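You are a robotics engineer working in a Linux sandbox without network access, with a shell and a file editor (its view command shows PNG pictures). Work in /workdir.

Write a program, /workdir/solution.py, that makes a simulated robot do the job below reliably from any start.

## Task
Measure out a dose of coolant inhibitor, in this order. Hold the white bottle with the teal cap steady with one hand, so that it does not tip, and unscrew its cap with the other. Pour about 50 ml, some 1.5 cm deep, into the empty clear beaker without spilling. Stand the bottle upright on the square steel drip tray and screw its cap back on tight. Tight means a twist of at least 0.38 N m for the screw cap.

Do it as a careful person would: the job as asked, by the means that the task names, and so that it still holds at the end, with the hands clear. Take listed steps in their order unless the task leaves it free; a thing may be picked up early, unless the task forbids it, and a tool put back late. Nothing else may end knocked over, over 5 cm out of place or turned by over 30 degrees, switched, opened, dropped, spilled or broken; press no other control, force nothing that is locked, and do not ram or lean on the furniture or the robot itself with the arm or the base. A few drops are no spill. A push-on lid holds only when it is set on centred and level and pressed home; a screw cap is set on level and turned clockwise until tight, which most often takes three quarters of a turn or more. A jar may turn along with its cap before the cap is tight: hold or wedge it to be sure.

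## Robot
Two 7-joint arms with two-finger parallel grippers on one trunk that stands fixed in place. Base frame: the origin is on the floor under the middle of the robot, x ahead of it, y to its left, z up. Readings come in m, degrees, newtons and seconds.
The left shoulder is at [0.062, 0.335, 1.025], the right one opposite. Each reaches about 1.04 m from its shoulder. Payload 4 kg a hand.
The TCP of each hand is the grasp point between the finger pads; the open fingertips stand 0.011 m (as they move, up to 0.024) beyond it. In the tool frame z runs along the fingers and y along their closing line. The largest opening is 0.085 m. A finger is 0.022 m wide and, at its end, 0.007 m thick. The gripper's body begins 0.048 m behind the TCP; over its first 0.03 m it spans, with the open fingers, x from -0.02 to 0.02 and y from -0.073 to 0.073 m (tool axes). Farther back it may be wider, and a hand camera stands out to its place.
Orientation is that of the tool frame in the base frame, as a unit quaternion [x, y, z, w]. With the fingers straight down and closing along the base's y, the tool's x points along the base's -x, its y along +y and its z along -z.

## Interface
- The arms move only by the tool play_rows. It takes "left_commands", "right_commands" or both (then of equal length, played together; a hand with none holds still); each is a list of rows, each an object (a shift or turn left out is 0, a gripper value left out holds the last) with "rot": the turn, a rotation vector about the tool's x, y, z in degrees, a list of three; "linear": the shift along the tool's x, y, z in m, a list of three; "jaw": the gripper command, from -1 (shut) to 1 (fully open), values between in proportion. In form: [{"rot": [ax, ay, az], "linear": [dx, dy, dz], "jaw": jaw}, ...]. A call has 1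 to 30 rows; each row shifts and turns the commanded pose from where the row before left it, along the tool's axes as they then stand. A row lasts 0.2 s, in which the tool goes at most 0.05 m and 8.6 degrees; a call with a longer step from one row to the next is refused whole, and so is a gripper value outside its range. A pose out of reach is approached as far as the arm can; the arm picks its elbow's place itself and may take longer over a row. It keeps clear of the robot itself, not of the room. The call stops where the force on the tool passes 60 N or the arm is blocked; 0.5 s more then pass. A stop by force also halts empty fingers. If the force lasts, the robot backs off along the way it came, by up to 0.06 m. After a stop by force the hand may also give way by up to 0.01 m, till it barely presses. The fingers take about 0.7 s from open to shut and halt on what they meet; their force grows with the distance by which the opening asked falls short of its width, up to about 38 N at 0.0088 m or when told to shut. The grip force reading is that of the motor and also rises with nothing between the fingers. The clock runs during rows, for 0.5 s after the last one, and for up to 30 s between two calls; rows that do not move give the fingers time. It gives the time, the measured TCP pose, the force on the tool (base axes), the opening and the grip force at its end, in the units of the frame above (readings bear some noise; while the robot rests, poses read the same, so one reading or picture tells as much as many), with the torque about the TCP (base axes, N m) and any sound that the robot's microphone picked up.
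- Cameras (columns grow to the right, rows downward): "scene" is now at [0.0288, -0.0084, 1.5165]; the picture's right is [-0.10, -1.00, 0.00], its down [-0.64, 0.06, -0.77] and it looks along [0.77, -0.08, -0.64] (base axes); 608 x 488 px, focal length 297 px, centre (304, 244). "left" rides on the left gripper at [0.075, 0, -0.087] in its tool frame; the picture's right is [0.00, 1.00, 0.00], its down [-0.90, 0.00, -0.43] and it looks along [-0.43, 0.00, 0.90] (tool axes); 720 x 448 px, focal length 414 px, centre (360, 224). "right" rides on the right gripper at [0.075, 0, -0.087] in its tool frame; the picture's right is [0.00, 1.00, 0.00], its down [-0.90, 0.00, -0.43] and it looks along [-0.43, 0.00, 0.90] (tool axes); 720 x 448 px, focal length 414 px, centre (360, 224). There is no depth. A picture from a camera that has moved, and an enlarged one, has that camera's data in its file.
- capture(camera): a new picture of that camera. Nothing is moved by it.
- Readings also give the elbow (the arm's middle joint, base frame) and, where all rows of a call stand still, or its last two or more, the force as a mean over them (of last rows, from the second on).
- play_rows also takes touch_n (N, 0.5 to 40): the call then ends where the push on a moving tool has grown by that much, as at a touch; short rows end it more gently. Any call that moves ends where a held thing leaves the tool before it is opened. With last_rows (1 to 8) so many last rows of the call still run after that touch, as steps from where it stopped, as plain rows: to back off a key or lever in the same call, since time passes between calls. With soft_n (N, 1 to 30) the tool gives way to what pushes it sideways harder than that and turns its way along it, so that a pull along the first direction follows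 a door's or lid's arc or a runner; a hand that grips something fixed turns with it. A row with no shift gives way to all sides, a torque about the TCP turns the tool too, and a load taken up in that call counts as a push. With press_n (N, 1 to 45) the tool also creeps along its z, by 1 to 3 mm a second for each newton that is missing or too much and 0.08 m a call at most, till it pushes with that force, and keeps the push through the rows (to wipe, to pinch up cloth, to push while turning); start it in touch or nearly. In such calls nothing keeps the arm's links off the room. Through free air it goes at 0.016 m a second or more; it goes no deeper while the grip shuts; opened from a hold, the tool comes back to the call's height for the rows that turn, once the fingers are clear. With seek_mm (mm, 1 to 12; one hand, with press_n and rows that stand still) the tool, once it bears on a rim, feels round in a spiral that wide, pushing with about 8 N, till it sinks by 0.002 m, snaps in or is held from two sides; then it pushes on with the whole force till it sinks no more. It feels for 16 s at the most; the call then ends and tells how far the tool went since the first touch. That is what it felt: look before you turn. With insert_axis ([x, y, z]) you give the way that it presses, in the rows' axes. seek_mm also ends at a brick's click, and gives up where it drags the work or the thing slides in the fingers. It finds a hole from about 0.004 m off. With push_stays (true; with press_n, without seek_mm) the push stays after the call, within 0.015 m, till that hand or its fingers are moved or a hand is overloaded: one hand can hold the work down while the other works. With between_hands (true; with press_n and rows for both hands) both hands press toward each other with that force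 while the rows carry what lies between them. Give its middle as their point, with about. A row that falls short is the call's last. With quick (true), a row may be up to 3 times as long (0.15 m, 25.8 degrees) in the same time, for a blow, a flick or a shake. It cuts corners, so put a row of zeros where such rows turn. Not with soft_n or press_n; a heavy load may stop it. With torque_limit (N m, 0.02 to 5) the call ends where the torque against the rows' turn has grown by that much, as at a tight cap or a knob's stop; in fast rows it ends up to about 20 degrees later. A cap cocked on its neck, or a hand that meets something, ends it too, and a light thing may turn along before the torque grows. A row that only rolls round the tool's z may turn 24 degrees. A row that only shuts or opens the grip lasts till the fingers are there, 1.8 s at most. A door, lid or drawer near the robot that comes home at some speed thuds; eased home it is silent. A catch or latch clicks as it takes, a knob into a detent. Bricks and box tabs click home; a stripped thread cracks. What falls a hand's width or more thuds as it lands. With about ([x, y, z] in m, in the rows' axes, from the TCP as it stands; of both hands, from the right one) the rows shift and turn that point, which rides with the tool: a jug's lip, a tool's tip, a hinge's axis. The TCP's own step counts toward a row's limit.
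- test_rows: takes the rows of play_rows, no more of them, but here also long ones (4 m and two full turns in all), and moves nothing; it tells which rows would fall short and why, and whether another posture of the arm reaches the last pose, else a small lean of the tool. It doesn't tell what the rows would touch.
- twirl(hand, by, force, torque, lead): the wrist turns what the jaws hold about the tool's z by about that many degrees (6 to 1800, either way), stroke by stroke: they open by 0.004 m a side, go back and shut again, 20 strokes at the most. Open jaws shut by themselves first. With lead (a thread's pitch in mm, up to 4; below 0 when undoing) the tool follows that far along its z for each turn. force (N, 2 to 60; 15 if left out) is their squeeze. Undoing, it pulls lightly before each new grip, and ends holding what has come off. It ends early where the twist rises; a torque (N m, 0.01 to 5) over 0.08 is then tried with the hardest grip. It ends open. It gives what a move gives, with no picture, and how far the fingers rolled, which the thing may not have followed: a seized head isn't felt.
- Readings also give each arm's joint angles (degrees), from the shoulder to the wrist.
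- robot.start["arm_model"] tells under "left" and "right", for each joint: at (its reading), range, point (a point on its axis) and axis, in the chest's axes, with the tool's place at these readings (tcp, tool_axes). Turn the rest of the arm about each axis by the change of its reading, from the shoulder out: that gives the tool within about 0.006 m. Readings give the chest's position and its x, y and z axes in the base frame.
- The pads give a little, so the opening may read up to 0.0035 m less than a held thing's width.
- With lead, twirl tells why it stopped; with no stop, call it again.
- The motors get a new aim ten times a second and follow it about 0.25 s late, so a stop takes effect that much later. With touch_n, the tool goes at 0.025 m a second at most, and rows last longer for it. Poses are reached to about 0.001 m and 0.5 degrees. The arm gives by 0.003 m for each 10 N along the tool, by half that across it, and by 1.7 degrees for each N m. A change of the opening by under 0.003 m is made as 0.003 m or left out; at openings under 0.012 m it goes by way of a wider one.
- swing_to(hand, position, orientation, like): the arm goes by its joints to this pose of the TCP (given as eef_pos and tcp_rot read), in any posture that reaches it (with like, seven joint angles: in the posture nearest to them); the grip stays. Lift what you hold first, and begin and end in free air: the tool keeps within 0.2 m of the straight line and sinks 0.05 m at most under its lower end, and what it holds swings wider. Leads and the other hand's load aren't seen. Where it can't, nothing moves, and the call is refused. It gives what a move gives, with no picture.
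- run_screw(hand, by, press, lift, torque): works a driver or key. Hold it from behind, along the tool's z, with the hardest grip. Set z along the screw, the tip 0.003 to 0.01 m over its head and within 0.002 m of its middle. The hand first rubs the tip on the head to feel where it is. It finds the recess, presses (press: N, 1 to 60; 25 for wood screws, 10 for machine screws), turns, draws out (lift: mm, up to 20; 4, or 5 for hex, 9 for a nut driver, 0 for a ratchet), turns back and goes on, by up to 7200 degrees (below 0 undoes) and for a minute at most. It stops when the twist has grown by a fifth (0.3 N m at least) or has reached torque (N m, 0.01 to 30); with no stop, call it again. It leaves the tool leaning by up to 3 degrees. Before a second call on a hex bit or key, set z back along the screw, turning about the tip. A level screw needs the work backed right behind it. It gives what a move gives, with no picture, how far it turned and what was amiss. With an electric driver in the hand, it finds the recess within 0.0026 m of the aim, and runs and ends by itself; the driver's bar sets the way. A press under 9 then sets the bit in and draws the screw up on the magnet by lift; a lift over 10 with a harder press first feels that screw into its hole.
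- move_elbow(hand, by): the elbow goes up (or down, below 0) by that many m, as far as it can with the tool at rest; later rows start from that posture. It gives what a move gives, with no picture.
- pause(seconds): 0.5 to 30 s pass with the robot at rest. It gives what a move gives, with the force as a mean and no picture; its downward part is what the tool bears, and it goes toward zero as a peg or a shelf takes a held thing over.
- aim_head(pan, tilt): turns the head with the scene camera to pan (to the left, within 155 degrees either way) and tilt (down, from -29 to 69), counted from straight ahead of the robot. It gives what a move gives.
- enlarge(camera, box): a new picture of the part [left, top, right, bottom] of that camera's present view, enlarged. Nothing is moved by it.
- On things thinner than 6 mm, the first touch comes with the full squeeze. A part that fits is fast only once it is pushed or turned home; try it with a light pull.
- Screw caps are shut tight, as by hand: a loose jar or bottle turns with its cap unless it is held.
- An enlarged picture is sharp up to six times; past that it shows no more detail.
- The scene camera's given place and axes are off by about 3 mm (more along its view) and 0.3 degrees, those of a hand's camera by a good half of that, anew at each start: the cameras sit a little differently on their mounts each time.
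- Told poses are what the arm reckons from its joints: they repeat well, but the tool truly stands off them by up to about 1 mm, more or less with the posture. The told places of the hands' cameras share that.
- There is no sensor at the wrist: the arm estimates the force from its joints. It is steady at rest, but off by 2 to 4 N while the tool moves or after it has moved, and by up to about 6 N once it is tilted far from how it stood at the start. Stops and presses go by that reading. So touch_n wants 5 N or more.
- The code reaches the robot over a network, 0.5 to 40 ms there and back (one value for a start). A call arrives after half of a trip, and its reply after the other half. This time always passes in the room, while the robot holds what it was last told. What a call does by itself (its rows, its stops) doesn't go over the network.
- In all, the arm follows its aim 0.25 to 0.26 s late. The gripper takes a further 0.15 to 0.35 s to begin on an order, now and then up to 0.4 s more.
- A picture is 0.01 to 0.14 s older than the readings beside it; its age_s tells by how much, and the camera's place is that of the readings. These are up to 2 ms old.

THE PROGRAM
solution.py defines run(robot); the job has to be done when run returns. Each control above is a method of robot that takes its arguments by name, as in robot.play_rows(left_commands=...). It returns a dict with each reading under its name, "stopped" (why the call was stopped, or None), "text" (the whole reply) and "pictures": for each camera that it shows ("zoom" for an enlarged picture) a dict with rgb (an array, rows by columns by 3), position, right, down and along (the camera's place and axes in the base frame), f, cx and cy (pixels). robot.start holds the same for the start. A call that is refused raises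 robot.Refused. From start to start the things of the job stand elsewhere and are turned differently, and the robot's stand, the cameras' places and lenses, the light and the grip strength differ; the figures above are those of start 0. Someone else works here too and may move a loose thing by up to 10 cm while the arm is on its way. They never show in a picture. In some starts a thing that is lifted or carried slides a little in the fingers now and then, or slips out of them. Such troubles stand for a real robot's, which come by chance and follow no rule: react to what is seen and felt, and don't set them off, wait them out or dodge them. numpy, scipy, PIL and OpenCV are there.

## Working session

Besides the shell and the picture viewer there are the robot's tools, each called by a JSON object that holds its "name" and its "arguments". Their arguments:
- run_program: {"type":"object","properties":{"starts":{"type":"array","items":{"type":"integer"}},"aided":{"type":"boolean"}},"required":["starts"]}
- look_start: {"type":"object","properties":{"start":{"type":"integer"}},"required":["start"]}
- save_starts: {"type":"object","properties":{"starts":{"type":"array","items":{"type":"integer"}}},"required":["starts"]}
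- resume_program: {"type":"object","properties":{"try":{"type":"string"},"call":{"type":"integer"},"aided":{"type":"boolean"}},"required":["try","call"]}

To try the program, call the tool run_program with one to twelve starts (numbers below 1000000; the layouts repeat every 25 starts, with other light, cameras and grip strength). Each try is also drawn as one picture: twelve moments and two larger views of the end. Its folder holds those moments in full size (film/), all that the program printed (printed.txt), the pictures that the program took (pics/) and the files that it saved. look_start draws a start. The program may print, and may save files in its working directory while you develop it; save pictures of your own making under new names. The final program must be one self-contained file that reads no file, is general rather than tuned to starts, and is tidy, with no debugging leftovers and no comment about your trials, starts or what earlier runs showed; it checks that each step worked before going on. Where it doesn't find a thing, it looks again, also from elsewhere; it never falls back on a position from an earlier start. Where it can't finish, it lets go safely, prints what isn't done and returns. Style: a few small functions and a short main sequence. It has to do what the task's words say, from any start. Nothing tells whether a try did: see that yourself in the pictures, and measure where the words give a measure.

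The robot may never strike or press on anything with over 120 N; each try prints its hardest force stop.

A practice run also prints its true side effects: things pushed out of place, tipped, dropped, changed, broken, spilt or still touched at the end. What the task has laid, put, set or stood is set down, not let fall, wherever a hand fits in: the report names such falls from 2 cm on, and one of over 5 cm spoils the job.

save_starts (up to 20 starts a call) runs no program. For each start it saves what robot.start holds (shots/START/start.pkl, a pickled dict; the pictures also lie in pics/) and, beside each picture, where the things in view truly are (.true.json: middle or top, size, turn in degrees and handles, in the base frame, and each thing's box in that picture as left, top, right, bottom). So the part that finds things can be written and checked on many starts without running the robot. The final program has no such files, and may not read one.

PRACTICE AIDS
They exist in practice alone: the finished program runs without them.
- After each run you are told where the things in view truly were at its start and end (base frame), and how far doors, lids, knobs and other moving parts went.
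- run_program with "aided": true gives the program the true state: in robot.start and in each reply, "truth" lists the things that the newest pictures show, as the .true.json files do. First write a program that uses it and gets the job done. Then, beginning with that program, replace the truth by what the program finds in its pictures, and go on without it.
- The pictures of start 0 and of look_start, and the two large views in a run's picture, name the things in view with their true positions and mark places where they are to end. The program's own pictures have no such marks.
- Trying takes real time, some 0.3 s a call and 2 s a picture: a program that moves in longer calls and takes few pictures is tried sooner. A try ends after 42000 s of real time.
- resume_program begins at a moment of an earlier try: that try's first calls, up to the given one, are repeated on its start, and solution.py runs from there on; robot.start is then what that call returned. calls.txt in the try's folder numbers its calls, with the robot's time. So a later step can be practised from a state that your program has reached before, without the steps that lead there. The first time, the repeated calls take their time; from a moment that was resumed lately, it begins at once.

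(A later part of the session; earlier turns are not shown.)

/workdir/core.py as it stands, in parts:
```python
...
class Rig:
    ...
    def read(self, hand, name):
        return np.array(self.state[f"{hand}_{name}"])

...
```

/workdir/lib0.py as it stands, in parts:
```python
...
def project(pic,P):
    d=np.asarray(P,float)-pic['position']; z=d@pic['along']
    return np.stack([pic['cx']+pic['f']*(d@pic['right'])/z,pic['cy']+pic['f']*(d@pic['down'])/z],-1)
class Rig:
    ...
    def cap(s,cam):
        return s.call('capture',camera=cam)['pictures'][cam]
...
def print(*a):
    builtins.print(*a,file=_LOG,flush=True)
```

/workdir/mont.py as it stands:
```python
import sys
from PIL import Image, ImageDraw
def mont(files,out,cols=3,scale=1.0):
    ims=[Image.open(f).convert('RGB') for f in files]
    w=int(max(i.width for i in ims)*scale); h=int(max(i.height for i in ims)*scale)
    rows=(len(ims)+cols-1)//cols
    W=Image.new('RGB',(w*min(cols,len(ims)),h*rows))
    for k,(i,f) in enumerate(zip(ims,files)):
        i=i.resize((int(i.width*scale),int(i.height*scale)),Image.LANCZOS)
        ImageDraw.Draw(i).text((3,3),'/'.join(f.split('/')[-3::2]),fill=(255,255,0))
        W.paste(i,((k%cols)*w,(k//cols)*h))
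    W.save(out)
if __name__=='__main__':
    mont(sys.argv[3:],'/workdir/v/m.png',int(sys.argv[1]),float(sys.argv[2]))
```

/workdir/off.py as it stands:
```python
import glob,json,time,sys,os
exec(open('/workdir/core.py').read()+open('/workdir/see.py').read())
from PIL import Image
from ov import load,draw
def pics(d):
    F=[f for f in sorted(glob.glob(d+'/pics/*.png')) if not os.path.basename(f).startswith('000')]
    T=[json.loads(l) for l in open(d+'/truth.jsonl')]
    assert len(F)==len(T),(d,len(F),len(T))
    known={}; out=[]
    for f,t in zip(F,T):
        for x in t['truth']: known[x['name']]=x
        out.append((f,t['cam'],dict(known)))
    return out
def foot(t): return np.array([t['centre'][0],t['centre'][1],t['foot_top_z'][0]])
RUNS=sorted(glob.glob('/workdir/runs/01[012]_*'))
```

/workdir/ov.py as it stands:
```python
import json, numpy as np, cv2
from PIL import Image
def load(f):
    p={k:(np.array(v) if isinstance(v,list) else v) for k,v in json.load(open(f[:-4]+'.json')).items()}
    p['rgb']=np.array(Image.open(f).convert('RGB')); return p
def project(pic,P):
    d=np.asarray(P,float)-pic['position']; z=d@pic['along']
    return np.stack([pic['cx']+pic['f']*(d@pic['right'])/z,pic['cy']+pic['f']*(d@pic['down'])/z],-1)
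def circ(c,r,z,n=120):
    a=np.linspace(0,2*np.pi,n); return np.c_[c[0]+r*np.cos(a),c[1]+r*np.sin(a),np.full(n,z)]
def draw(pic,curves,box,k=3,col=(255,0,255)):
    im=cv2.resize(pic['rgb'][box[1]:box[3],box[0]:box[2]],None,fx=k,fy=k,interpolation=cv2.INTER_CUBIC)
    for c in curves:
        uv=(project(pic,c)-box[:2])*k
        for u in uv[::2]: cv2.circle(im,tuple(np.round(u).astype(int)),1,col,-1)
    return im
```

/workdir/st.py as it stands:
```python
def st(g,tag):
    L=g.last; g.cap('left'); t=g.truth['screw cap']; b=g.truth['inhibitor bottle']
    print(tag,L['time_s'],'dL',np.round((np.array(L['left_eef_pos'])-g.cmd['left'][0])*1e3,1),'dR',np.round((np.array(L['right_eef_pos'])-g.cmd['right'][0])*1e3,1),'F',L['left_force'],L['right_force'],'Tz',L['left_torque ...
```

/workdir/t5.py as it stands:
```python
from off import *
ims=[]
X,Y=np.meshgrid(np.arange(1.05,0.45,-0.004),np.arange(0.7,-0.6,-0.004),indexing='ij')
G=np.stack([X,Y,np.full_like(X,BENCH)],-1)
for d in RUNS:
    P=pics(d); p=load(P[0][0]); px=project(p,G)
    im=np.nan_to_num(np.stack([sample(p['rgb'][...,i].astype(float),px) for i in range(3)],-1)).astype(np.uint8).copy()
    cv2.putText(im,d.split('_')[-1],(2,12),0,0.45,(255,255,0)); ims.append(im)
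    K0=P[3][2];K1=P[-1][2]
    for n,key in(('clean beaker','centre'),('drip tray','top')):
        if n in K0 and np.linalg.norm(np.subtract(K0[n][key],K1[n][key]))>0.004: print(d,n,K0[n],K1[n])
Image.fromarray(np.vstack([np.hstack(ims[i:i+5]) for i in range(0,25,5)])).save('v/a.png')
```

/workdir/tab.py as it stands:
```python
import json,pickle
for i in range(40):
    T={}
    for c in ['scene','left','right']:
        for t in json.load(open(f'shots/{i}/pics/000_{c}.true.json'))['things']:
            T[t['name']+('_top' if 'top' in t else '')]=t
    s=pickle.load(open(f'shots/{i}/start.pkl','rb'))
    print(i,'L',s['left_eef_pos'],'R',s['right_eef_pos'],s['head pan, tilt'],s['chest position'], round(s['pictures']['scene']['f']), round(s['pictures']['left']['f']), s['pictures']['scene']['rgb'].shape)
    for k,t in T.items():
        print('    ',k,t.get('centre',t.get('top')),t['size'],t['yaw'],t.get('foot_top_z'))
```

View /workdir/v/a.png

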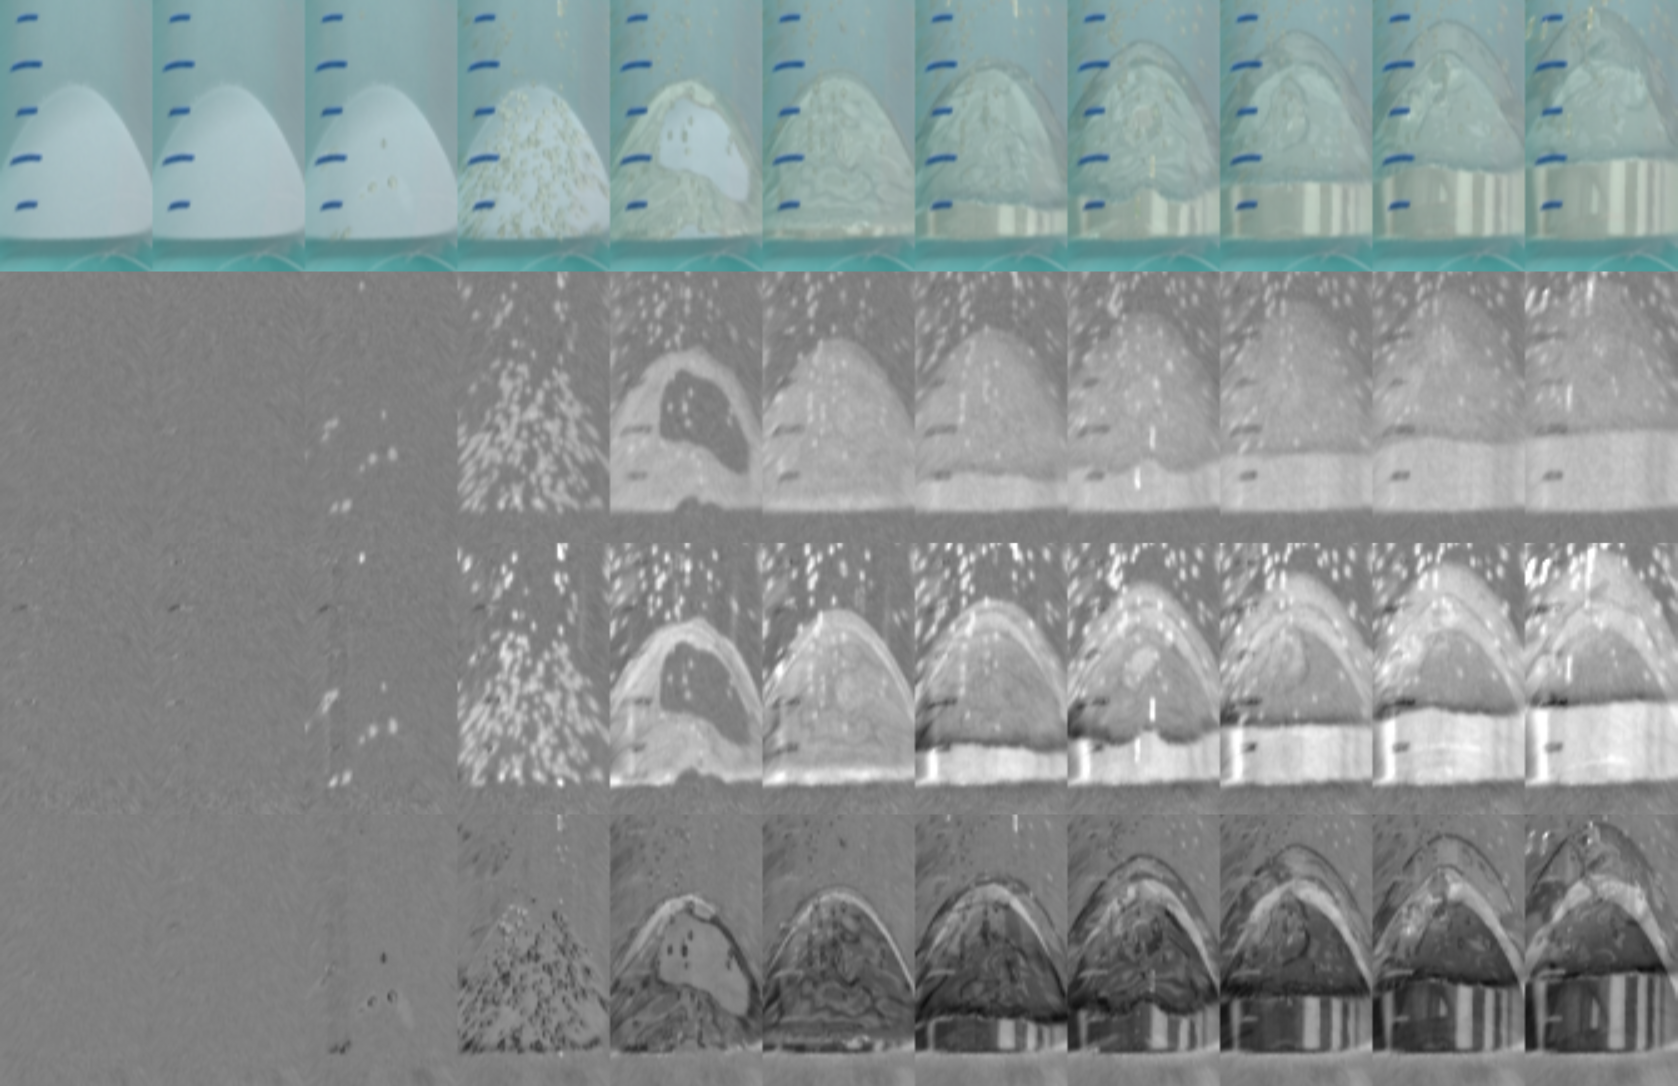

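```bash
cd /workdir && python - <<'E'
s=open('t5.py').read()
s=s.replace("K0[n][key],K1[n][key]","K0[n].get('centre',K0[n].get('top')),K1[n].get('centre',K1[n].get('top'))").replace(">0.004",">0.006")
open('t5.py','w').write(s)
E
python t5.py; grep -l MOVED runs/01[012]*/log.txt; grep -o '"name": "drip tray[^}]*' runs/010_start1/truth.jsonl | sort | uniq -c
```

```text
/workdir/runs/011_start4 drip tray {'name': 'drip tray', 'top': [0.74, 0.333, 0.867], 'size': [0.14, 0.14], 'yaw': 34.0} {'name': 'drip tray', 'centre': [0.798, 0.408, 0.869], 'size': [0.2, 0.2, 0.018], 'yaw': 43.0, 'tilt': 0, 'foot_top_z': [0.86, 0.878]}
     10 "name": "drip tray", "centre": [0.682, 0.278, 0.869], "size": [0.2, 0.2, 0.018], "yaw": -19.0, "tilt": 0, "foot_top_z": [0.86, 0.878]
     14 "name": "drip tray", "top": [0.682, 0.278, 0.867], "size": [0.14, 0.14], "yaw": -19.0
```

View /workdir/v/a.png

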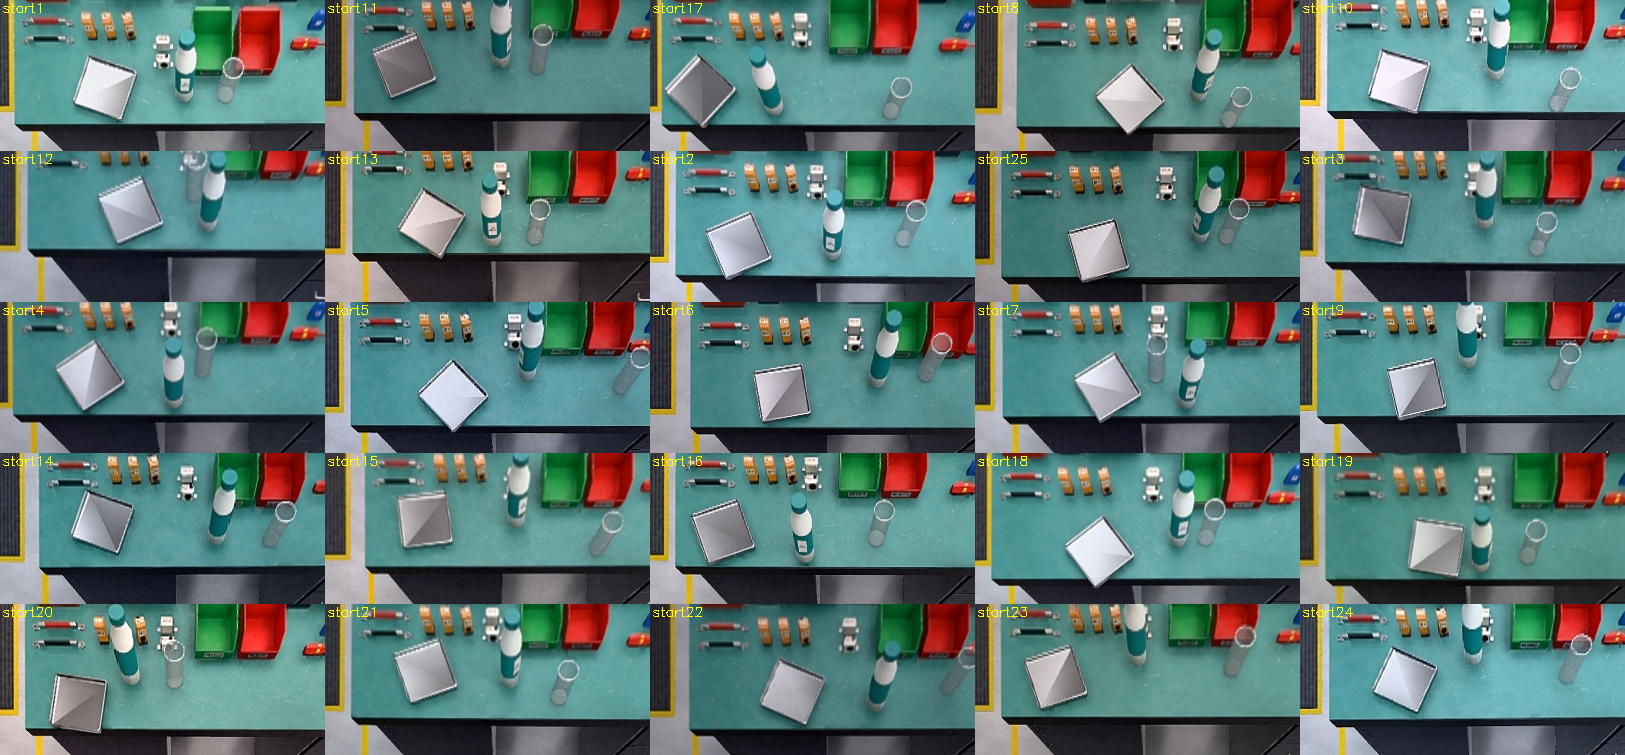

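```bash
cd /workdir && ls runs/00[5678]*/pics/*left.png; python mont.py 3 0.8 $(ls runs/007*/pics/*left.png | tail -6)
```

```text
runs/005_start0/pics/049_left.png
runs/005_start0/pics/053_left.png
runs/005_start0/pics/055_left.png
runs/005_start0/pics/057_left.png
runs/005_start0/pics/060_left.png
runs/005_start0/pics/062_left.png
runs/005_start0/pics/064_left.png
runs/005_start0/pics/067_left.png
runs/005_start0/pics/071_left.png
runs/006_start0/pics/029_left.png
runs/006_start0/pics/031_left.png
runs/006_start0/pics/033_left.png
runs/006_start0/pics/036_left.png
runs/006_start0/pics/038_left.png
runs/006_start0/pics/042_left.png
runs/006_start0/pics/044_left.png
runs/006_start0/pics/046_left.png
runs/006_start0/pics/048_left.png
runs/006_start0/pics/051_left.png
runs/006_start0/pics/054_left.png
runs/006_start0/pics/057_left.png
runs/006_start0/pics/059_left.png
runs/006_start0/pics/061_left.png
runs/006_start0/pics/063_left.png
runs/006_start0/pics/067_left.png
runs/006_start0/pics/069_left.png
runs/006_start0/pics/071_left.png
runs/006_start0/pics/074_left.png
runs/006_start0/pics/076_left.png
runs/006_start0/pics/080_left.png
runs/006_start0/pics/082_left.png
runs/006_start0/pics/084_left.png
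runs/006_start0/pics/086_left.png
runs/006_start0/pics/089_left.png
runs/006_start0/pics/092_left.png
runs/006_start0/pics/095_left.png
runs/006_start0/pics/097_left.png
runs/006_start0/pics/099_left.png
runs/006_start0/pics/101_left.png
runs/007_start0/pics/029_left.png
runs/007_start0/pics/032_left.png
runs/007_start0/pics/034_left.png
runs/007_start0/pics/036_left.png
runs/007_start0/pics/038_left.png
runs/007_start0/pics/040_left.png
runs/007_start0/pics/042_left.png
runs/007_start0/pics/045_left.png
runs/007_start0/pics/049_left.png
runs/007_start0/pics/051_left.png
runs/007_start0/pics/053_left.png
runs/007_start0/pics/056_left.png
runs/007_start0/pics/058_left.png
runs/007_start0/pics/060_left.png
runs/007_start0/pics/062_left.png
runs/007_start0/pics/064_left.png
runs/007_start0/pics/068_left.png
runs/007_start0/pics/071_left.png
runs/007_start0/pics/073_left.png
runs/007_start0/pics/075_left.png
runs/007_start0/pics/077_left.png
runs/007_start0/pics/079_left.png
runs/007_start0/pics/081_left.png
runs/007_start0/pics/084_left.png
runs/007_start0/pics/088_left.png
runs/007_start0/pics/091_left.png
```

View /workdir/v/m.png

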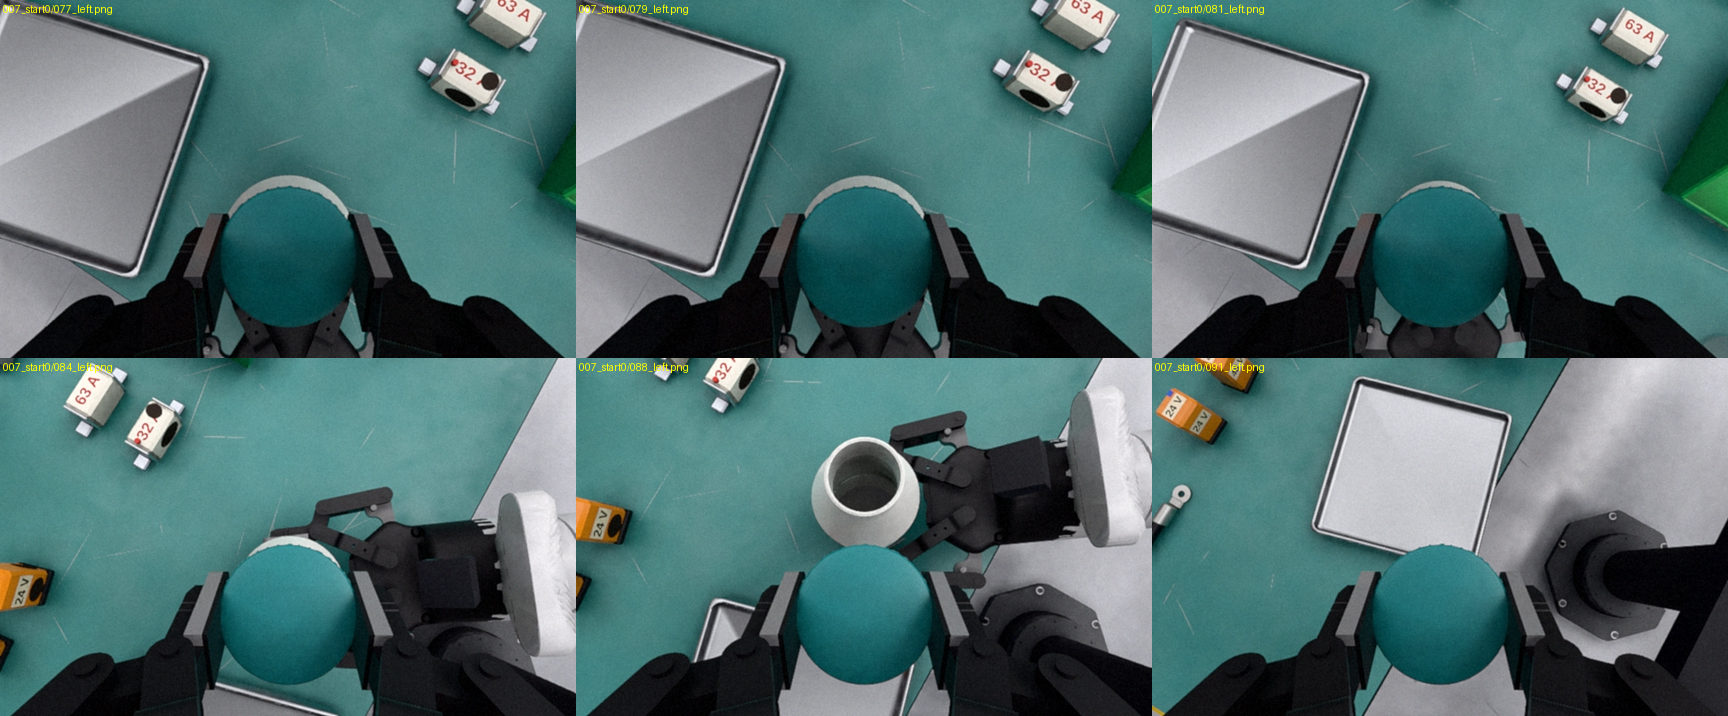

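```bash
cd /workdir && mkdir -p old && mv e[1-6].py lib0.py st.py tab.py t[1-5].py old/ && cp core.py see.py old/ && cat > core.py <<'E'
"""Measure out a dose of inhibitor: the right hand holds and pours the bottle, the left works its cap."""
import cv2
import numpy as np
from scipy.ndimage import distance_transform_edt, map_coordinates
from scipy.spatial.transform import Rotation

UP = np.array([0.0, 0.0, 1.0])
SHOULDER = {"left": np.array([0.062, 0.335]), "right": np.array([0.062, -0.335])}

# The bench and the things on it (m); heights count from a thing's foot, the cap's from the bottle's.
BENCH = 0.86
BODY_R, BAND_LOW, BAND_HIGH, BODY_TOP = 0.034, 0.035, 0.1042, 0.125
NECK_R, NECK_BORE, NECK_LOW, NECK_TOP = 0.020, 0.018, 0.150, 0.170
CAP_R, CAP_LOW, CAP_TOP, THREAD_PITCH, LOOSE_RISE = 0.0235, 0.157, 0.173, 0.004, 0.003
BEAKER_R, BEAKER_BORE, BEAKER_FLOOR, BEAKER_H = 0.0335, 0.032, 0.005, 0.095
TRAY_HALF, TRAY_FLOOR, TRAY_RIM = 0.10, 0.007, 0.018

DOSE_DEPTH = 0.015
TIGHT_TORQUE = 0.8
GRIP_HEIGHT, CARRY_LIFT = 0.065, 0.125
OPEN = {"left": 0.6, "right": 1.0}


class Unfinished(Exception):
    """A step that could not be done."""


# ---------------------------------------------------------------- poses: 4 x 4 matrices in the base frame

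def heading(azimuth):
    return np.array([np.cos(np.radians(azimuth)), np.sin(np.radians(azimuth)), 0.0])


def bearing(vector):
    return np.degrees(np.arctan2(vector[1], vector[0]))


def apart(a, b):
    return np.linalg.norm(a[:2] - b[:2])


def frame(position=(0, 0, 0), turn=(0, 0, 0)):
    pose = np.eye(4)
    pose[:3, :3], pose[:3, 3] = Rotation.from_rotvec(turn, degrees=True).as_matrix(), position
    return pose


def upright(foot, azimuth, back=0.0, lift=0.0):
    """The pose of an upright thing whose hand points along the azimuth."""
    return frame(foot + lift * UP - back * heading(azimuth), azimuth * UP)


def hand_pose(height, pitch, depth):
    """A hand pitched down, its camera on top, with a thing's axis this deep beyond the TCP."""
    return frame(height * UP, (0, 90 + pitch, 0)) @ frame((0, 0, -depth), (0, 0, 180))


GRIP = {"left": hand_pose((CAP_LOW + CAP_TOP) / 2, 60, 0.008), "right": hand_pose(GRIP_HEIGHT, 10, 0.0)}
REST = {"left": (upright(np.array([0.45, 0.52, 1.03]), -10), [10, 0, 45, 90, -15, 72, 35]),
        "right": (upright(np.array([0.58, -0.56, 1.085]), 10), [-75, 35, -45, 120, 45, -35, -10])}


class Rig:
    """The robot. A hand is moved by giving poses for the thing that it holds, or is to hold."""

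    def __init__(self, robot):
        self.robot, self.state = robot, robot.start
        self.head = robot.start["pictures"]["scene"]
        self.grip = dict(GRIP)
        self.camera_error = {camera: np.zeros(3) for camera in ("scene", "left", "right")}

    def call(self, control, **arguments):
        reply = getattr(self.robot, control)(**arguments)
        if "left_eef_pos" in reply:
            self.state = reply
        return reply

    def tool(self, hand):
        turn = Rotation.from_quat(self.state[f"{hand}_tcp_rot"]).as_rotvec(degrees=True)
        return frame(self.state[f"{hand}_eef_pos"], turn)

    def held(self, hand):
        return self.tool(hand) @ np.linalg.inv(self.grip[hand])

    def place(self, hand):
        """The foot and the azimuth of the thing in the hand."""
        pose = self.held(hand)
        return pose[:3, 3], bearing(pose[:3, 0])

    def holds(self, hand, radius):
        return abs(self.state[f"{hand}_gripper_width"] - 2 * radius) < 0.005

    def rows(self, hand, poses, step, degrees, start=None):
        tool, rows = self.tool(hand) if start is None else start @ self.grip[hand], []
        for pose in poses:
            change = np.linalg.inv(tool) @ pose @ self.grip[hand]
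            shift, turn = change[:3, 3], Rotation.from_matrix(change[:3, :3]).as_rotvec(degrees=True)
            count = int(np.ceil(max(np.linalg.norm(shift) / step, np.linalg.norm(turn) / degrees, 1)))
            for done in range(count):
                linear = shift @ frame(turn=turn * done / count)[:3, :3] / count
                rows.append({"rot": (turn / count).tolist(), "linear": linear.tolist()})
            tool = tool @ change
        return rows

    def move(self, hand, poses, step=0.03, degrees=8.0, start=None, **options):
        """Go through the poses; tell why the hand was stopped, or None."""
        rows = self.rows(hand, poses, step, degrees, start)
        for first in range(0, len(rows), 30):
            stopped = self.call("play_rows", **{f"{hand}_commands": rows[first:first + 30]}, **options)["stopped"]
            if stopped:
                return stopped
        return None

    def go(self, hand, poses, **options):
        """A move that has to arrive."""
        stopped = self.move(hand, poses, **options)
        if stopped or np.linalg.norm((self.tool(hand) - poses[-1] @ self.grip[hand])[:3, 3]) > 0.01:
            raise Unfinished(f"the {hand} hand did not arrive ({stopped or 'out of reach'})")

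    def reaches(self, hand, poses):
        rows = self.rows(hand, poses, 0.4, 45)
        return "fall short" not in self.call("test_rows", **{f"{hand}_commands": rows})["text"]

    def shut(self, hand):
        self.call("play_rows", **{f"{hand}_commands": [{"jaw": -1.0}]})

    def release(self, hand):
        self.call("play_rows", **{f"{hand}_commands": [{"jaw": OPEN[hand]}]})
        self.grip[hand] = GRIP[hand]

    def swing_to_rest(self, hand):
        pose, joints = REST[hand]
        tool = pose @ GRIP[hand]
        self.call("swing_to", hand=hand, position=tool[:3, 3].tolist(), like=joints,
                  orientation=Rotation.from_matrix(tool[:3, :3]).as_quat().tolist())

    def corrected(self, camera, picture):
        """The picture with its camera's place put right; a hand camera's error rides with the tool."""
        axes = np.eye(3) if camera == "scene" else self.tool(camera)[:3, :3]
        return {**picture, "position": picture["position"] - axes @ self.camera_error[camera]}

    def picture(self, camera):
        return self.corrected(camera, self.call("capture", camera=camera)["pictures"][camera])

    def aim_head(self, pan):
        self.call("aim_head", pan=pan, tilt=40)
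        self.head = self.picture("scene")

    def close_up(self, point, radius):
        """An enlarged head picture of what lies within the radius round a point."""
        size = np.array(self.head["rgb"].shape[1::-1])
        half = radius * self.head["f"] / ((point - self.head["position"]) @ self.head["along"]) * size / size[1]
        middle = np.clip(project(self.head, point), half, size - half)
        box = [int(v) for v in np.r_[middle - half, middle + half]]
        return self.corrected("scene", self.call("enlarge", camera="scene", box=box)["pictures"]["zoom"])
E
cat > see.py <<'E'


# ---------------------------------------------------------------- seeing: outlines fitted to pictures

def project(picture, points):
    ray = points - picture["position"]
    depth = np.maximum(ray @ picture["along"], 1e-3)
    return np.stack([picture["cx"] + picture["f"] * (ray @ picture["right"]) / depth,
                     picture["cy"] + picture["f"] * (ray @ picture["down"]) / depth], axis=-1)


def colours(picture):
    return np.log(picture["rgb"] + np.float32(12)).transpose(2, 0, 1)


def whiteness(picture):
    return colours(picture).min(axis=0)


def tealness(picture):
    red, green, blue = colours(picture)
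    return np.minimum(green, blue) - red


def yellowness(picture):
    red, green, blue = colours(picture)
    return (red + green) / 2 - blue


def sample(image, pixels):
    """The image's values at rows of pixels; NaN outside the picture."""
    return map_coordinates(image, [pixels[..., 1] - 0.5, pixels[..., 0] - 0.5], order=1, cval=np.nan)


class View:
    """One shade of a picture, probed across outlines at a given scale (m)."""

    def __init__(self, picture, shade, near, scale):
        self.picture = picture
        self.gap = max(scale * picture["f"] / np.linalg.norm(near - picture["position"]), 1.2)
        self.image = cv2.GaussianBlur(shade(picture), (0, 0), 0.55 * self.gap)

    def at(self, points):
        return sample(self.image, project(self.picture, points))

    def across(self, curves, gaps):
        """The shade beside the curves, so many gaps to their left as they run in the picture."""
        pixels = project(self.picture, curves)
        left = np.gradient(pixels, axis=-2)[..., ::-1] * [1, -1]
        left *= self.gap / (np.linalg.norm(left, axis=-1, keepdims=True) + 1e-9)
        return [sample(self.image, pixels + g * left) for g in gaps]

    def edge(self, curves, full):
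        """How much higher the shade is on the curves' left, as a share of a full step."""
        left, right = self.across(curves, (1, -1))
        return np.nan_to_num(np.tanh((left - right) / full)).mean(axis=-1)

    def ridge(self, curves, full):
        left, middle, right = self.across(curves, (2, 0, -2))
        return np.nan_to_num(np.tanh((middle - np.maximum(left, right)) / full)).mean(axis=-1)


class Round:
    """Trial poses of a round thing; angles round its axis count from the side that faces the camera."""

    def __init__(self, picture, feet, axes=UP):
        self.feet, self.axes = feet[:, None], np.broadcast_to(axes, feet.shape)[:, None]
        sight = picture["position"] - self.feet
        self.eye_height = (sight * self.axes).sum(axis=-1)
        front = sight - self.eye_height[..., None] * self.axes
        self.eye_distance = np.linalg.norm(front, axis=-1) + 1e-12
        self.front = front / self.eye_distance[..., None]
        self.side = np.cross(self.axes, self.front)

    def on_axis(self, height):
        return (self.feet + height * self.axes).mean(axis=(0, 1))

    def points(self, radius, height, angle):
        radius, height, angle = (np.atleast_1d(v)[..., None] for v in (radius, height, angle))
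        return self.feet + height * self.axes + radius * (np.cos(angle) * self.front + np.sin(angle) * self.side)

    def arc(self, radius, height, start=0, end=351, count=40):
        return self.points(radius, height, np.radians(np.linspace(start, end, count)))

    def flanks(self, low, high, count=8):
        """The outline of the wall between two (radius, height), with the thing on its left."""
        radius, height = np.linspace(low, high, count).T
        slope = (low[0] - high[0]) / (high[1] - low[1])
        angle = np.arccos(np.clip((radius - slope * (self.eye_height - height)) / self.eye_distance, -1, 1))
        return self.points(radius, height, angle), self.points(radius, height, -angle)[:, ::-1]


def best_fit(score, guess, span, scale, finest=0.0006):
    """Search round the guess (all in m), coarse to fine; give the best values and their score."""
    best, span = np.array(guess, float), np.array(span, float)
    while True:
        steps = [np.linspace(-s, s, 2 * int(np.ceil(s / scale)) + 1) for s in span]
        trials = best + np.stack(np.meshgrid(*steps), axis=-1).reshape(-1, len(best))
        scores = score(trials, max(scale, finest))
        best = trials[np.argmax(scores)]
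        if scale < 0.3 * finest:
            return best, float(scores.max())
        span, scale = np.minimum(span, scale), scale / 2


def bottle_score(picture, bottle, scale):
    """A white shoulder over a teal band and, from farther off, the white foot below the band."""
    view = View(picture, whiteness, bottle.on_axis(BAND_HIGH), scale)
    shoulder = [*bottle.flanks((BODY_R, BAND_HIGH + 0.003), (BODY_R, BODY_TOP)),
                *bottle.flanks((BODY_R, BODY_TOP), (BODY_R - 0.005, BODY_TOP + 0.009))]
    parts = [view.edge(bottle.arc(BODY_R, BAND_HIGH, -50, 50, 20), 1.0), np.mean([view.edge(c, 0.5) for c in shoulder], 0)]
    if bottle.eye_distance.mean() > 0.14:
        parts.append(view.edge(bottle.arc(BODY_R, BAND_LOW, 50, -50, 20), 0.7))
    return np.mean(parts, axis=0)


def fit_bottle(picture, near, span):
    return best_fit(lambda feet, scale: bottle_score(picture, Round(picture, feet), scale),
                    near, [span, span, 0], min(span / 3, 0.006))


def fit_beaker(picture, near, span):
    def score(feet, scale):
        view = View(picture, whiteness, near, max(scale, 0.0012))
        return view.ridge(Round(picture, feet).arc(BEAKER_R, BEAKER_H - 0.001), 0.15)
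    return best_fit(score, near, [span, span, 0], 0.0035)


def fit_cap(picture, near, span):
    def score(feet, scale):
        view = View(picture, tealness, near + UP * CAP_TOP, scale)
        return view.edge(Round(picture, feet).arc(CAP_R, CAP_TOP), 0.4)
    return best_fit(score, near, [span, span, 0], 0.003)


def fit_neck(picture, near, span):
    def score(feet, scale):
        view = View(picture, whiteness, near + UP * NECK_TOP, scale)
        return view.edge(Round(picture, feet).arc(NECK_BORE, NECK_TOP, 351, 0), 0.3)
    return best_fit(score, near, [span, span, 0], 0.002)


def fit_tray(picture, near, span):
    """A grey square on the teal bench; the third value searched is its turn, as a length along the rim."""
    def score(trials, scale):
        view = View(picture, tealness, near, scale)
        middle = np.c_[trials[:, :2], np.full(len(trials), BENCH + TRAY_RIM / 2)][:, None, None]
        angle = (trials[:, 2:] / TRAY_HALF + np.arange(4) * np.pi / 2)[..., None, None]
        out = np.cos(angle) * heading(0) + np.sin(angle) * heading(90)
        sides = TRAY_HALF * (out + np.linspace(0.75, -0.75, 6)[:, None] * np.cross(UP, out))
        teal_inside = np.nan_to_num(view.at(middle + 0.6 * sides[:, :, ::2])) > 0.25
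        return view.edge(middle + sides, 0.2).mean(axis=1) - teal_inside.mean(axis=(1, 2))
    best, quality = best_fit(score, [*near[:2], 0], [span, span, TRAY_HALF * np.pi / 4], 0.014, 0.005)
    return np.array([*best[:2], BENCH + TRAY_FLOOR]), quality


def fit_held_bottle(picture, pose):
    """How the bottle has left this pose: its shift at the grip and its lean along the hand (as a length)."""
    def score(trials, scale):
        lean = trials[:, 3:] / GRIP_HEIGHT
        axes = np.sin(lean) * heading(0) + np.cos(lean) * UP
        feet = trials[:, :3] + GRIP_HEIGHT * (UP - axes)
        return bottle_score(picture, Round(picture, feet @ pose[:3, :3].T + pose[:3, 3], axes @ pose[:3, :3].T), scale)
    return best_fit(score, np.zeros(4), [0.006, 0.002, 0.012, 0.008], 0.002, 0.0004)


def liquid_depth(picture, empty, beaker):
    """The depth of the liquid, from its tint on the beaker's near wall, and whether any has come at all."""
    heights = np.arange(0, 0.05, 0.0005)
    wall = np.concatenate([Round(picture, beaker[None]).arc(BEAKER_BORE, h, -45, 45) for h in heights])
    now, before = (View(p, yellowness, beaker, 0.0005).at(wall) for p in (picture, empty))
    tint = np.nanmean(now - before, axis=1)
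    fall = np.convolve(tint, [-0.25] * 4 + [0.25] * 4, "same")[4:-4]
    top, bottom = heights[4:-4][[np.argmax(fall), np.argmin(fall)]]
    depth = top - bottom if fall.max() > 0.025 else 0.0
    return max(depth, 0.0), tint[heights > BEAKER_FLOOR].mean() > 0.012


def free_spots(picture, near):
    """Places on the bench with bare teal all round them, nearest first."""
    x, y = np.meshgrid(np.arange(0.45, 0.95, 0.01), np.arange(-0.6, 0.6, 0.01))
    grid = np.stack([x, y, np.full_like(x, BENCH)], axis=-1)
    bare = View(picture, tealness, near, 0.003).at(grid) > 0.25
    return sorted(grid[distance_transform_edt(bare, 0.01) > 0.055], key=lambda spot: apart(spot, near))
E
cat > t1.py <<'E'
from off import *
print(np.round(GRIP['right'],3),np.round(GRIP['left'],3))
for d in RUNS:
    P=pics(d); K=P[4][2]; line=d[-8:]
    T=K['drip tray']; tt=np.array(T.get('centre',T.get('top')))
    for name,fit,true in (('b',fit_bottle,foot(K['inhibitor bottle'])),('k',fit_beaker,foot(K['clean beaker'])),('t',fit_tray,tt)):
        t0=time.time()
        res=[fit(load(P[1+i][0]),np.array([0.72,y,BENCH]),0.25) for i,y in enumerate((0.38,0,-0.38))]
        e=[(r[0]-true)[:2]*1e3 for r in res]; i=np.argmax([r[1] for r in res])
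        false=[r[1] for r,x in zip(res,e) if np.linalg.norm(x)>20]
        line+=' | %s %.2f f%.2f %.1fs'%(np.round(e[i]).astype(int),res[i][1],max(false),time.time()-t0)
    for i in (4,5,6,7):
        r=fit_bottle(load(P[i][0]),foot(P[i][2]['inhibitor bottle'])+[0.005,0.005,0],0.02); line+=' R%s %.2f'%(np.round((r[0]-foot(P[i][2]['inhibitor bottle']))[:2]*1e3).astype(int),r[1])
    print(line)
E
python t1.py
```

```text
[[ 0.174  0.     0.985  0.   ]
 [ 0.    -1.     0.     0.   ]
 [ 0.985  0.    -0.174  0.065]
 [ 0.     0.     0.     1.   ]] [[ 0.866  0.     0.5   -0.004]
 [ 0.    -1.     0.     0.   ]
 [ 0.5    0.    -0.866  0.172]
 [ 0.     0.     0.     1.   ]]
0_start1 | [ 6 -2] 0.91 f0.30 0.8s | [ 6 -3] 0.99 f-0.05 0.9s | [12  1] 0.97 f0.85 0.5s R[2 0] 0.92 R[2 0] 0.90 R[3 0] 0.76 R[2 0] 0.73
_start11 | [-4 -6] 0.87 f0.25 0.7s | [-4 -5] 0.99 f0.01 0.9s | [ 2 -4] 0.96 f0.52 0.5s R[-1 -1] 0.90 R[-2  0] 0.90 R[-1  0] 0.71 R[-1 -1] 0.68
_start17 | [2 5] 0.88 f0.18 0.7s | [2 1] 0.88 f-0.05 0.9s | [10 12] 0.95 f0.83 0.5s R[0 0] 0.86 R[-1 -1] 0.45 R[-1  0] 0.56 R[0 2] 0.50
0_start8 | [-8 -4] 0.96 f0.29 0.7s | [-7 -4] 0.99 f-0.06 0.9s | [-1 -7] 0.86 f0.83 0.4s R[0 1] 0.80 R[ 3 -2] 0.52 R[ 2 -2] 0.63 R[ 0 -1] 0.51
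_start10 | [ 5 -4] 0.92 f0.30 0.7s | [ 3 -5] 0.85 f-0.03 1.0s | [11  2] 0.92 f0.82 0.5s R[ 3 -1] 0.81 R[ 3 -1] 0.87 R[ 4 -1] 0.83 R[ 3 -1] 0.89
_start12 | [ 7 -5] 0.90 f0.26 0.7s | [ 9 -5] 0.80 f0.00 1.0s | [17 -3] 0.97 f0.26 0.5s R[ 1 -1] 0.89 R[ 0 -1] 0.75 R[0 0] 0.63 R[2 0] 0.64
_start13 | [-9  1] 0.90 f0.27 0.7s | [-10   3] 0.99 f-0.17 0.9s | [-4  2] 0.91 f0.83 0.5s R[-4  0] 0.88 R[-4 -1] 0.88 R[-3  0] 0.77 R[-3  0] 0.76
1_start2 | [0 0] 0.89 f0.28 0.7s | [-2  0] 0.99 f-0.12 0.9s | [7 4] 0.89 f0.79 0.5s R[0 1] 0.88 R[1 1] 0.90 R[1 1] 0.84 R[0 1] 0.77
_start25 | [-3  1] 0.96 f0.13 0.7s | [-3  0] 0.99 f-0.07 0.9s | [ 315 -643] 0.82 f0.82 0.5s R[1 1] 0.90 R[2 0] 0.93 R[2 0] 0.84 R[1 0] 0.89
1_start3 | [3 3] 0.81 f0.28 0.7s | [2 3] 0.99 f-0.10 0.9s | [15  8] 0.99 f0.79 0.5s R[ 1 -1] 0.88 R[-1 -3] 0.64 R[ 0 -4] 0.61 R[ 1 -1] 0.52
1_start4 | [0 1] 0.86 f0.41 0.7s | [2 0] 0.98 f-0.05 0.9s | [10  6] 0.98 f0.53 0.5s R[-2 -2] 0.86 R[ 1 -2] 0.56 R[ 1 -2] 0.64 R[ 0 -3] 0.53
1_start5 | [7 0] 0.94 f0.30 0.7s | [ 5 -2] 0.99 f-0.07 0.9s | [ 330 -643] 0.73 f0.73 0.5s R[1 1] 0.93 R[1 2] 0.89 R[0 2] 0.87 R[0 1] 0.83
1_start6 | [-4  1] 0.97 f0.17 0.7s | [-5  2] 0.99 f-0.10 0.9s | [ 4 -4] 0.83 f0.80 0.5s R[-1  2] 0.93 R[-1  2] 0.94 R[0 2] 0.88 R[0 2] 0.96
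1_start7 | [-6  2] 0.89 f0.35 0.7s | [-8  2] 0.95 f-0.10 0.9s | [-2 -1] 0.83 f0.60 0.5s R[0 0] 0.92 R[0 0] 0.84 R[0 0] 0.84 R[0 0] 0.78
1_start9 | [-7 -3] 0.87 f0.40 0.7s | [-4 -1] 0.98 f0.01 1.0s | [-4 -4] 0.85 f0.56 0.5s R[-1 -1] 0.87 R[-2 -2] 0.86 R[-1 -2] 0.79 R[-1 -1] 0.60
_start14 | [-4  4] 0.98 f0.21 0.7s | [-4  6] 0.99 f-0.13 0.9s | [2 5] 0.99 f0.82 0.5s R[-2 -1] 0.86 R[-4 -1] 0.65 R[-3  0] 0.71 R[-1  0] 0.65
_start15 | [-1 -2] 0.82 f0.27 0.7s | [ 0 -3] 0.96 f-0.03 1.0s | [6 1] 0.98 f0.82 0.4s R[-1 -4] 0.85 R[-1 -4] 0.92 R[-1 -3] 0.88 R[-1 -3] 0.87
_start16 | [-5  4] 0.90 f0.36 0.8s | [-7  5] 0.99 f-0.01 0.9s | [0 7] 0.97 f0.52 0.5s R[3 0] 0.89 R[2 0] 0.75 R[2 0] 0.64 R[4 1] 0.57
_start18 | [-1 -5] 0.92 f0.42 0.7s | [-1 -6] 0.99 f-0.10 0.9s | [ 327 -587] 0.85 f0.85 0.5s R[1 0] 0.91 R[ 2 -1] 0.81 R[ 1 -1] 0.74 R[0 0] 0.79
_start19 | [-3  2] 0.87 f0.29 0.7s | [-2  1] 0.95 f-0.11 0.9s | [1 6] 0.90 f0.82 0.4s R[0 0] 0.85 R[-1 -1] 0.68 R[-2  0] 0.63 R[0 1] 0.52
_start20 | [3 2] 0.93 f0.30 0.7s | [2 0] 0.68 f-0.05 0.9s | [ 340 -714] 0.81 f0.81 0.5s R[-2 -1] 0.85 R[-3 -1] 0.83 R[-2  0] 0.89 R[-1  0] 0.78
_start21 | [-8  0] 0.90 f0.23 0.7s | [-9  1] 0.99 f-0.06 1.0s | [2 3] 0.98 f0.59 0.5s R[-1  0] 0.79 R[1 1] 0.80 R[0 1] 0.82 R[-1  1] 0.88
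_start22 | [1 1] 0.92 f0.16 0.7s | [2 1] 0.99 f0.02 0.9s | [9 2] 0.98 f0.83 0.5s R[ 0 -2] 0.87 R[-1 -3] 0.62 R[ 0 -2] 0.64 R[ 0 -1] 0.68
_start23 | [-1  2] 0.87 f0.29 0.6s | [-1  2] 0.99 f0.07 0.7s | [6 5] 0.97 f0.52 0.4s R[-1  1] 0.91 R[0 2] 0.72 R[-1  1] 0.72 R[-2  1] 0.76
_start24 | [-11  -1] 0.88 f0.36 0.6s | [-6  1] 0.98 f0.01 0.8s | [-4 -3] 0.98 f0.56 0.5s R[ 0 -1] 0.92 R[ 0 -1] 0.83 R[0 1] 0.69 R[2 1] 0.78
```

```bash
cd /workdir && python - <<'E'
from off import *
fs=[]
for s in ('17','8','3','19'):
    d=[r for r in RUNS if r.endswith('start'+s)][0]; P=pics(d)
    fs+=[P[i][0] for i in (5,8,9,10)]
from mont import mont
mont(fs,'v/m.png',4,0.6)
E
```

```text
(no output)
```

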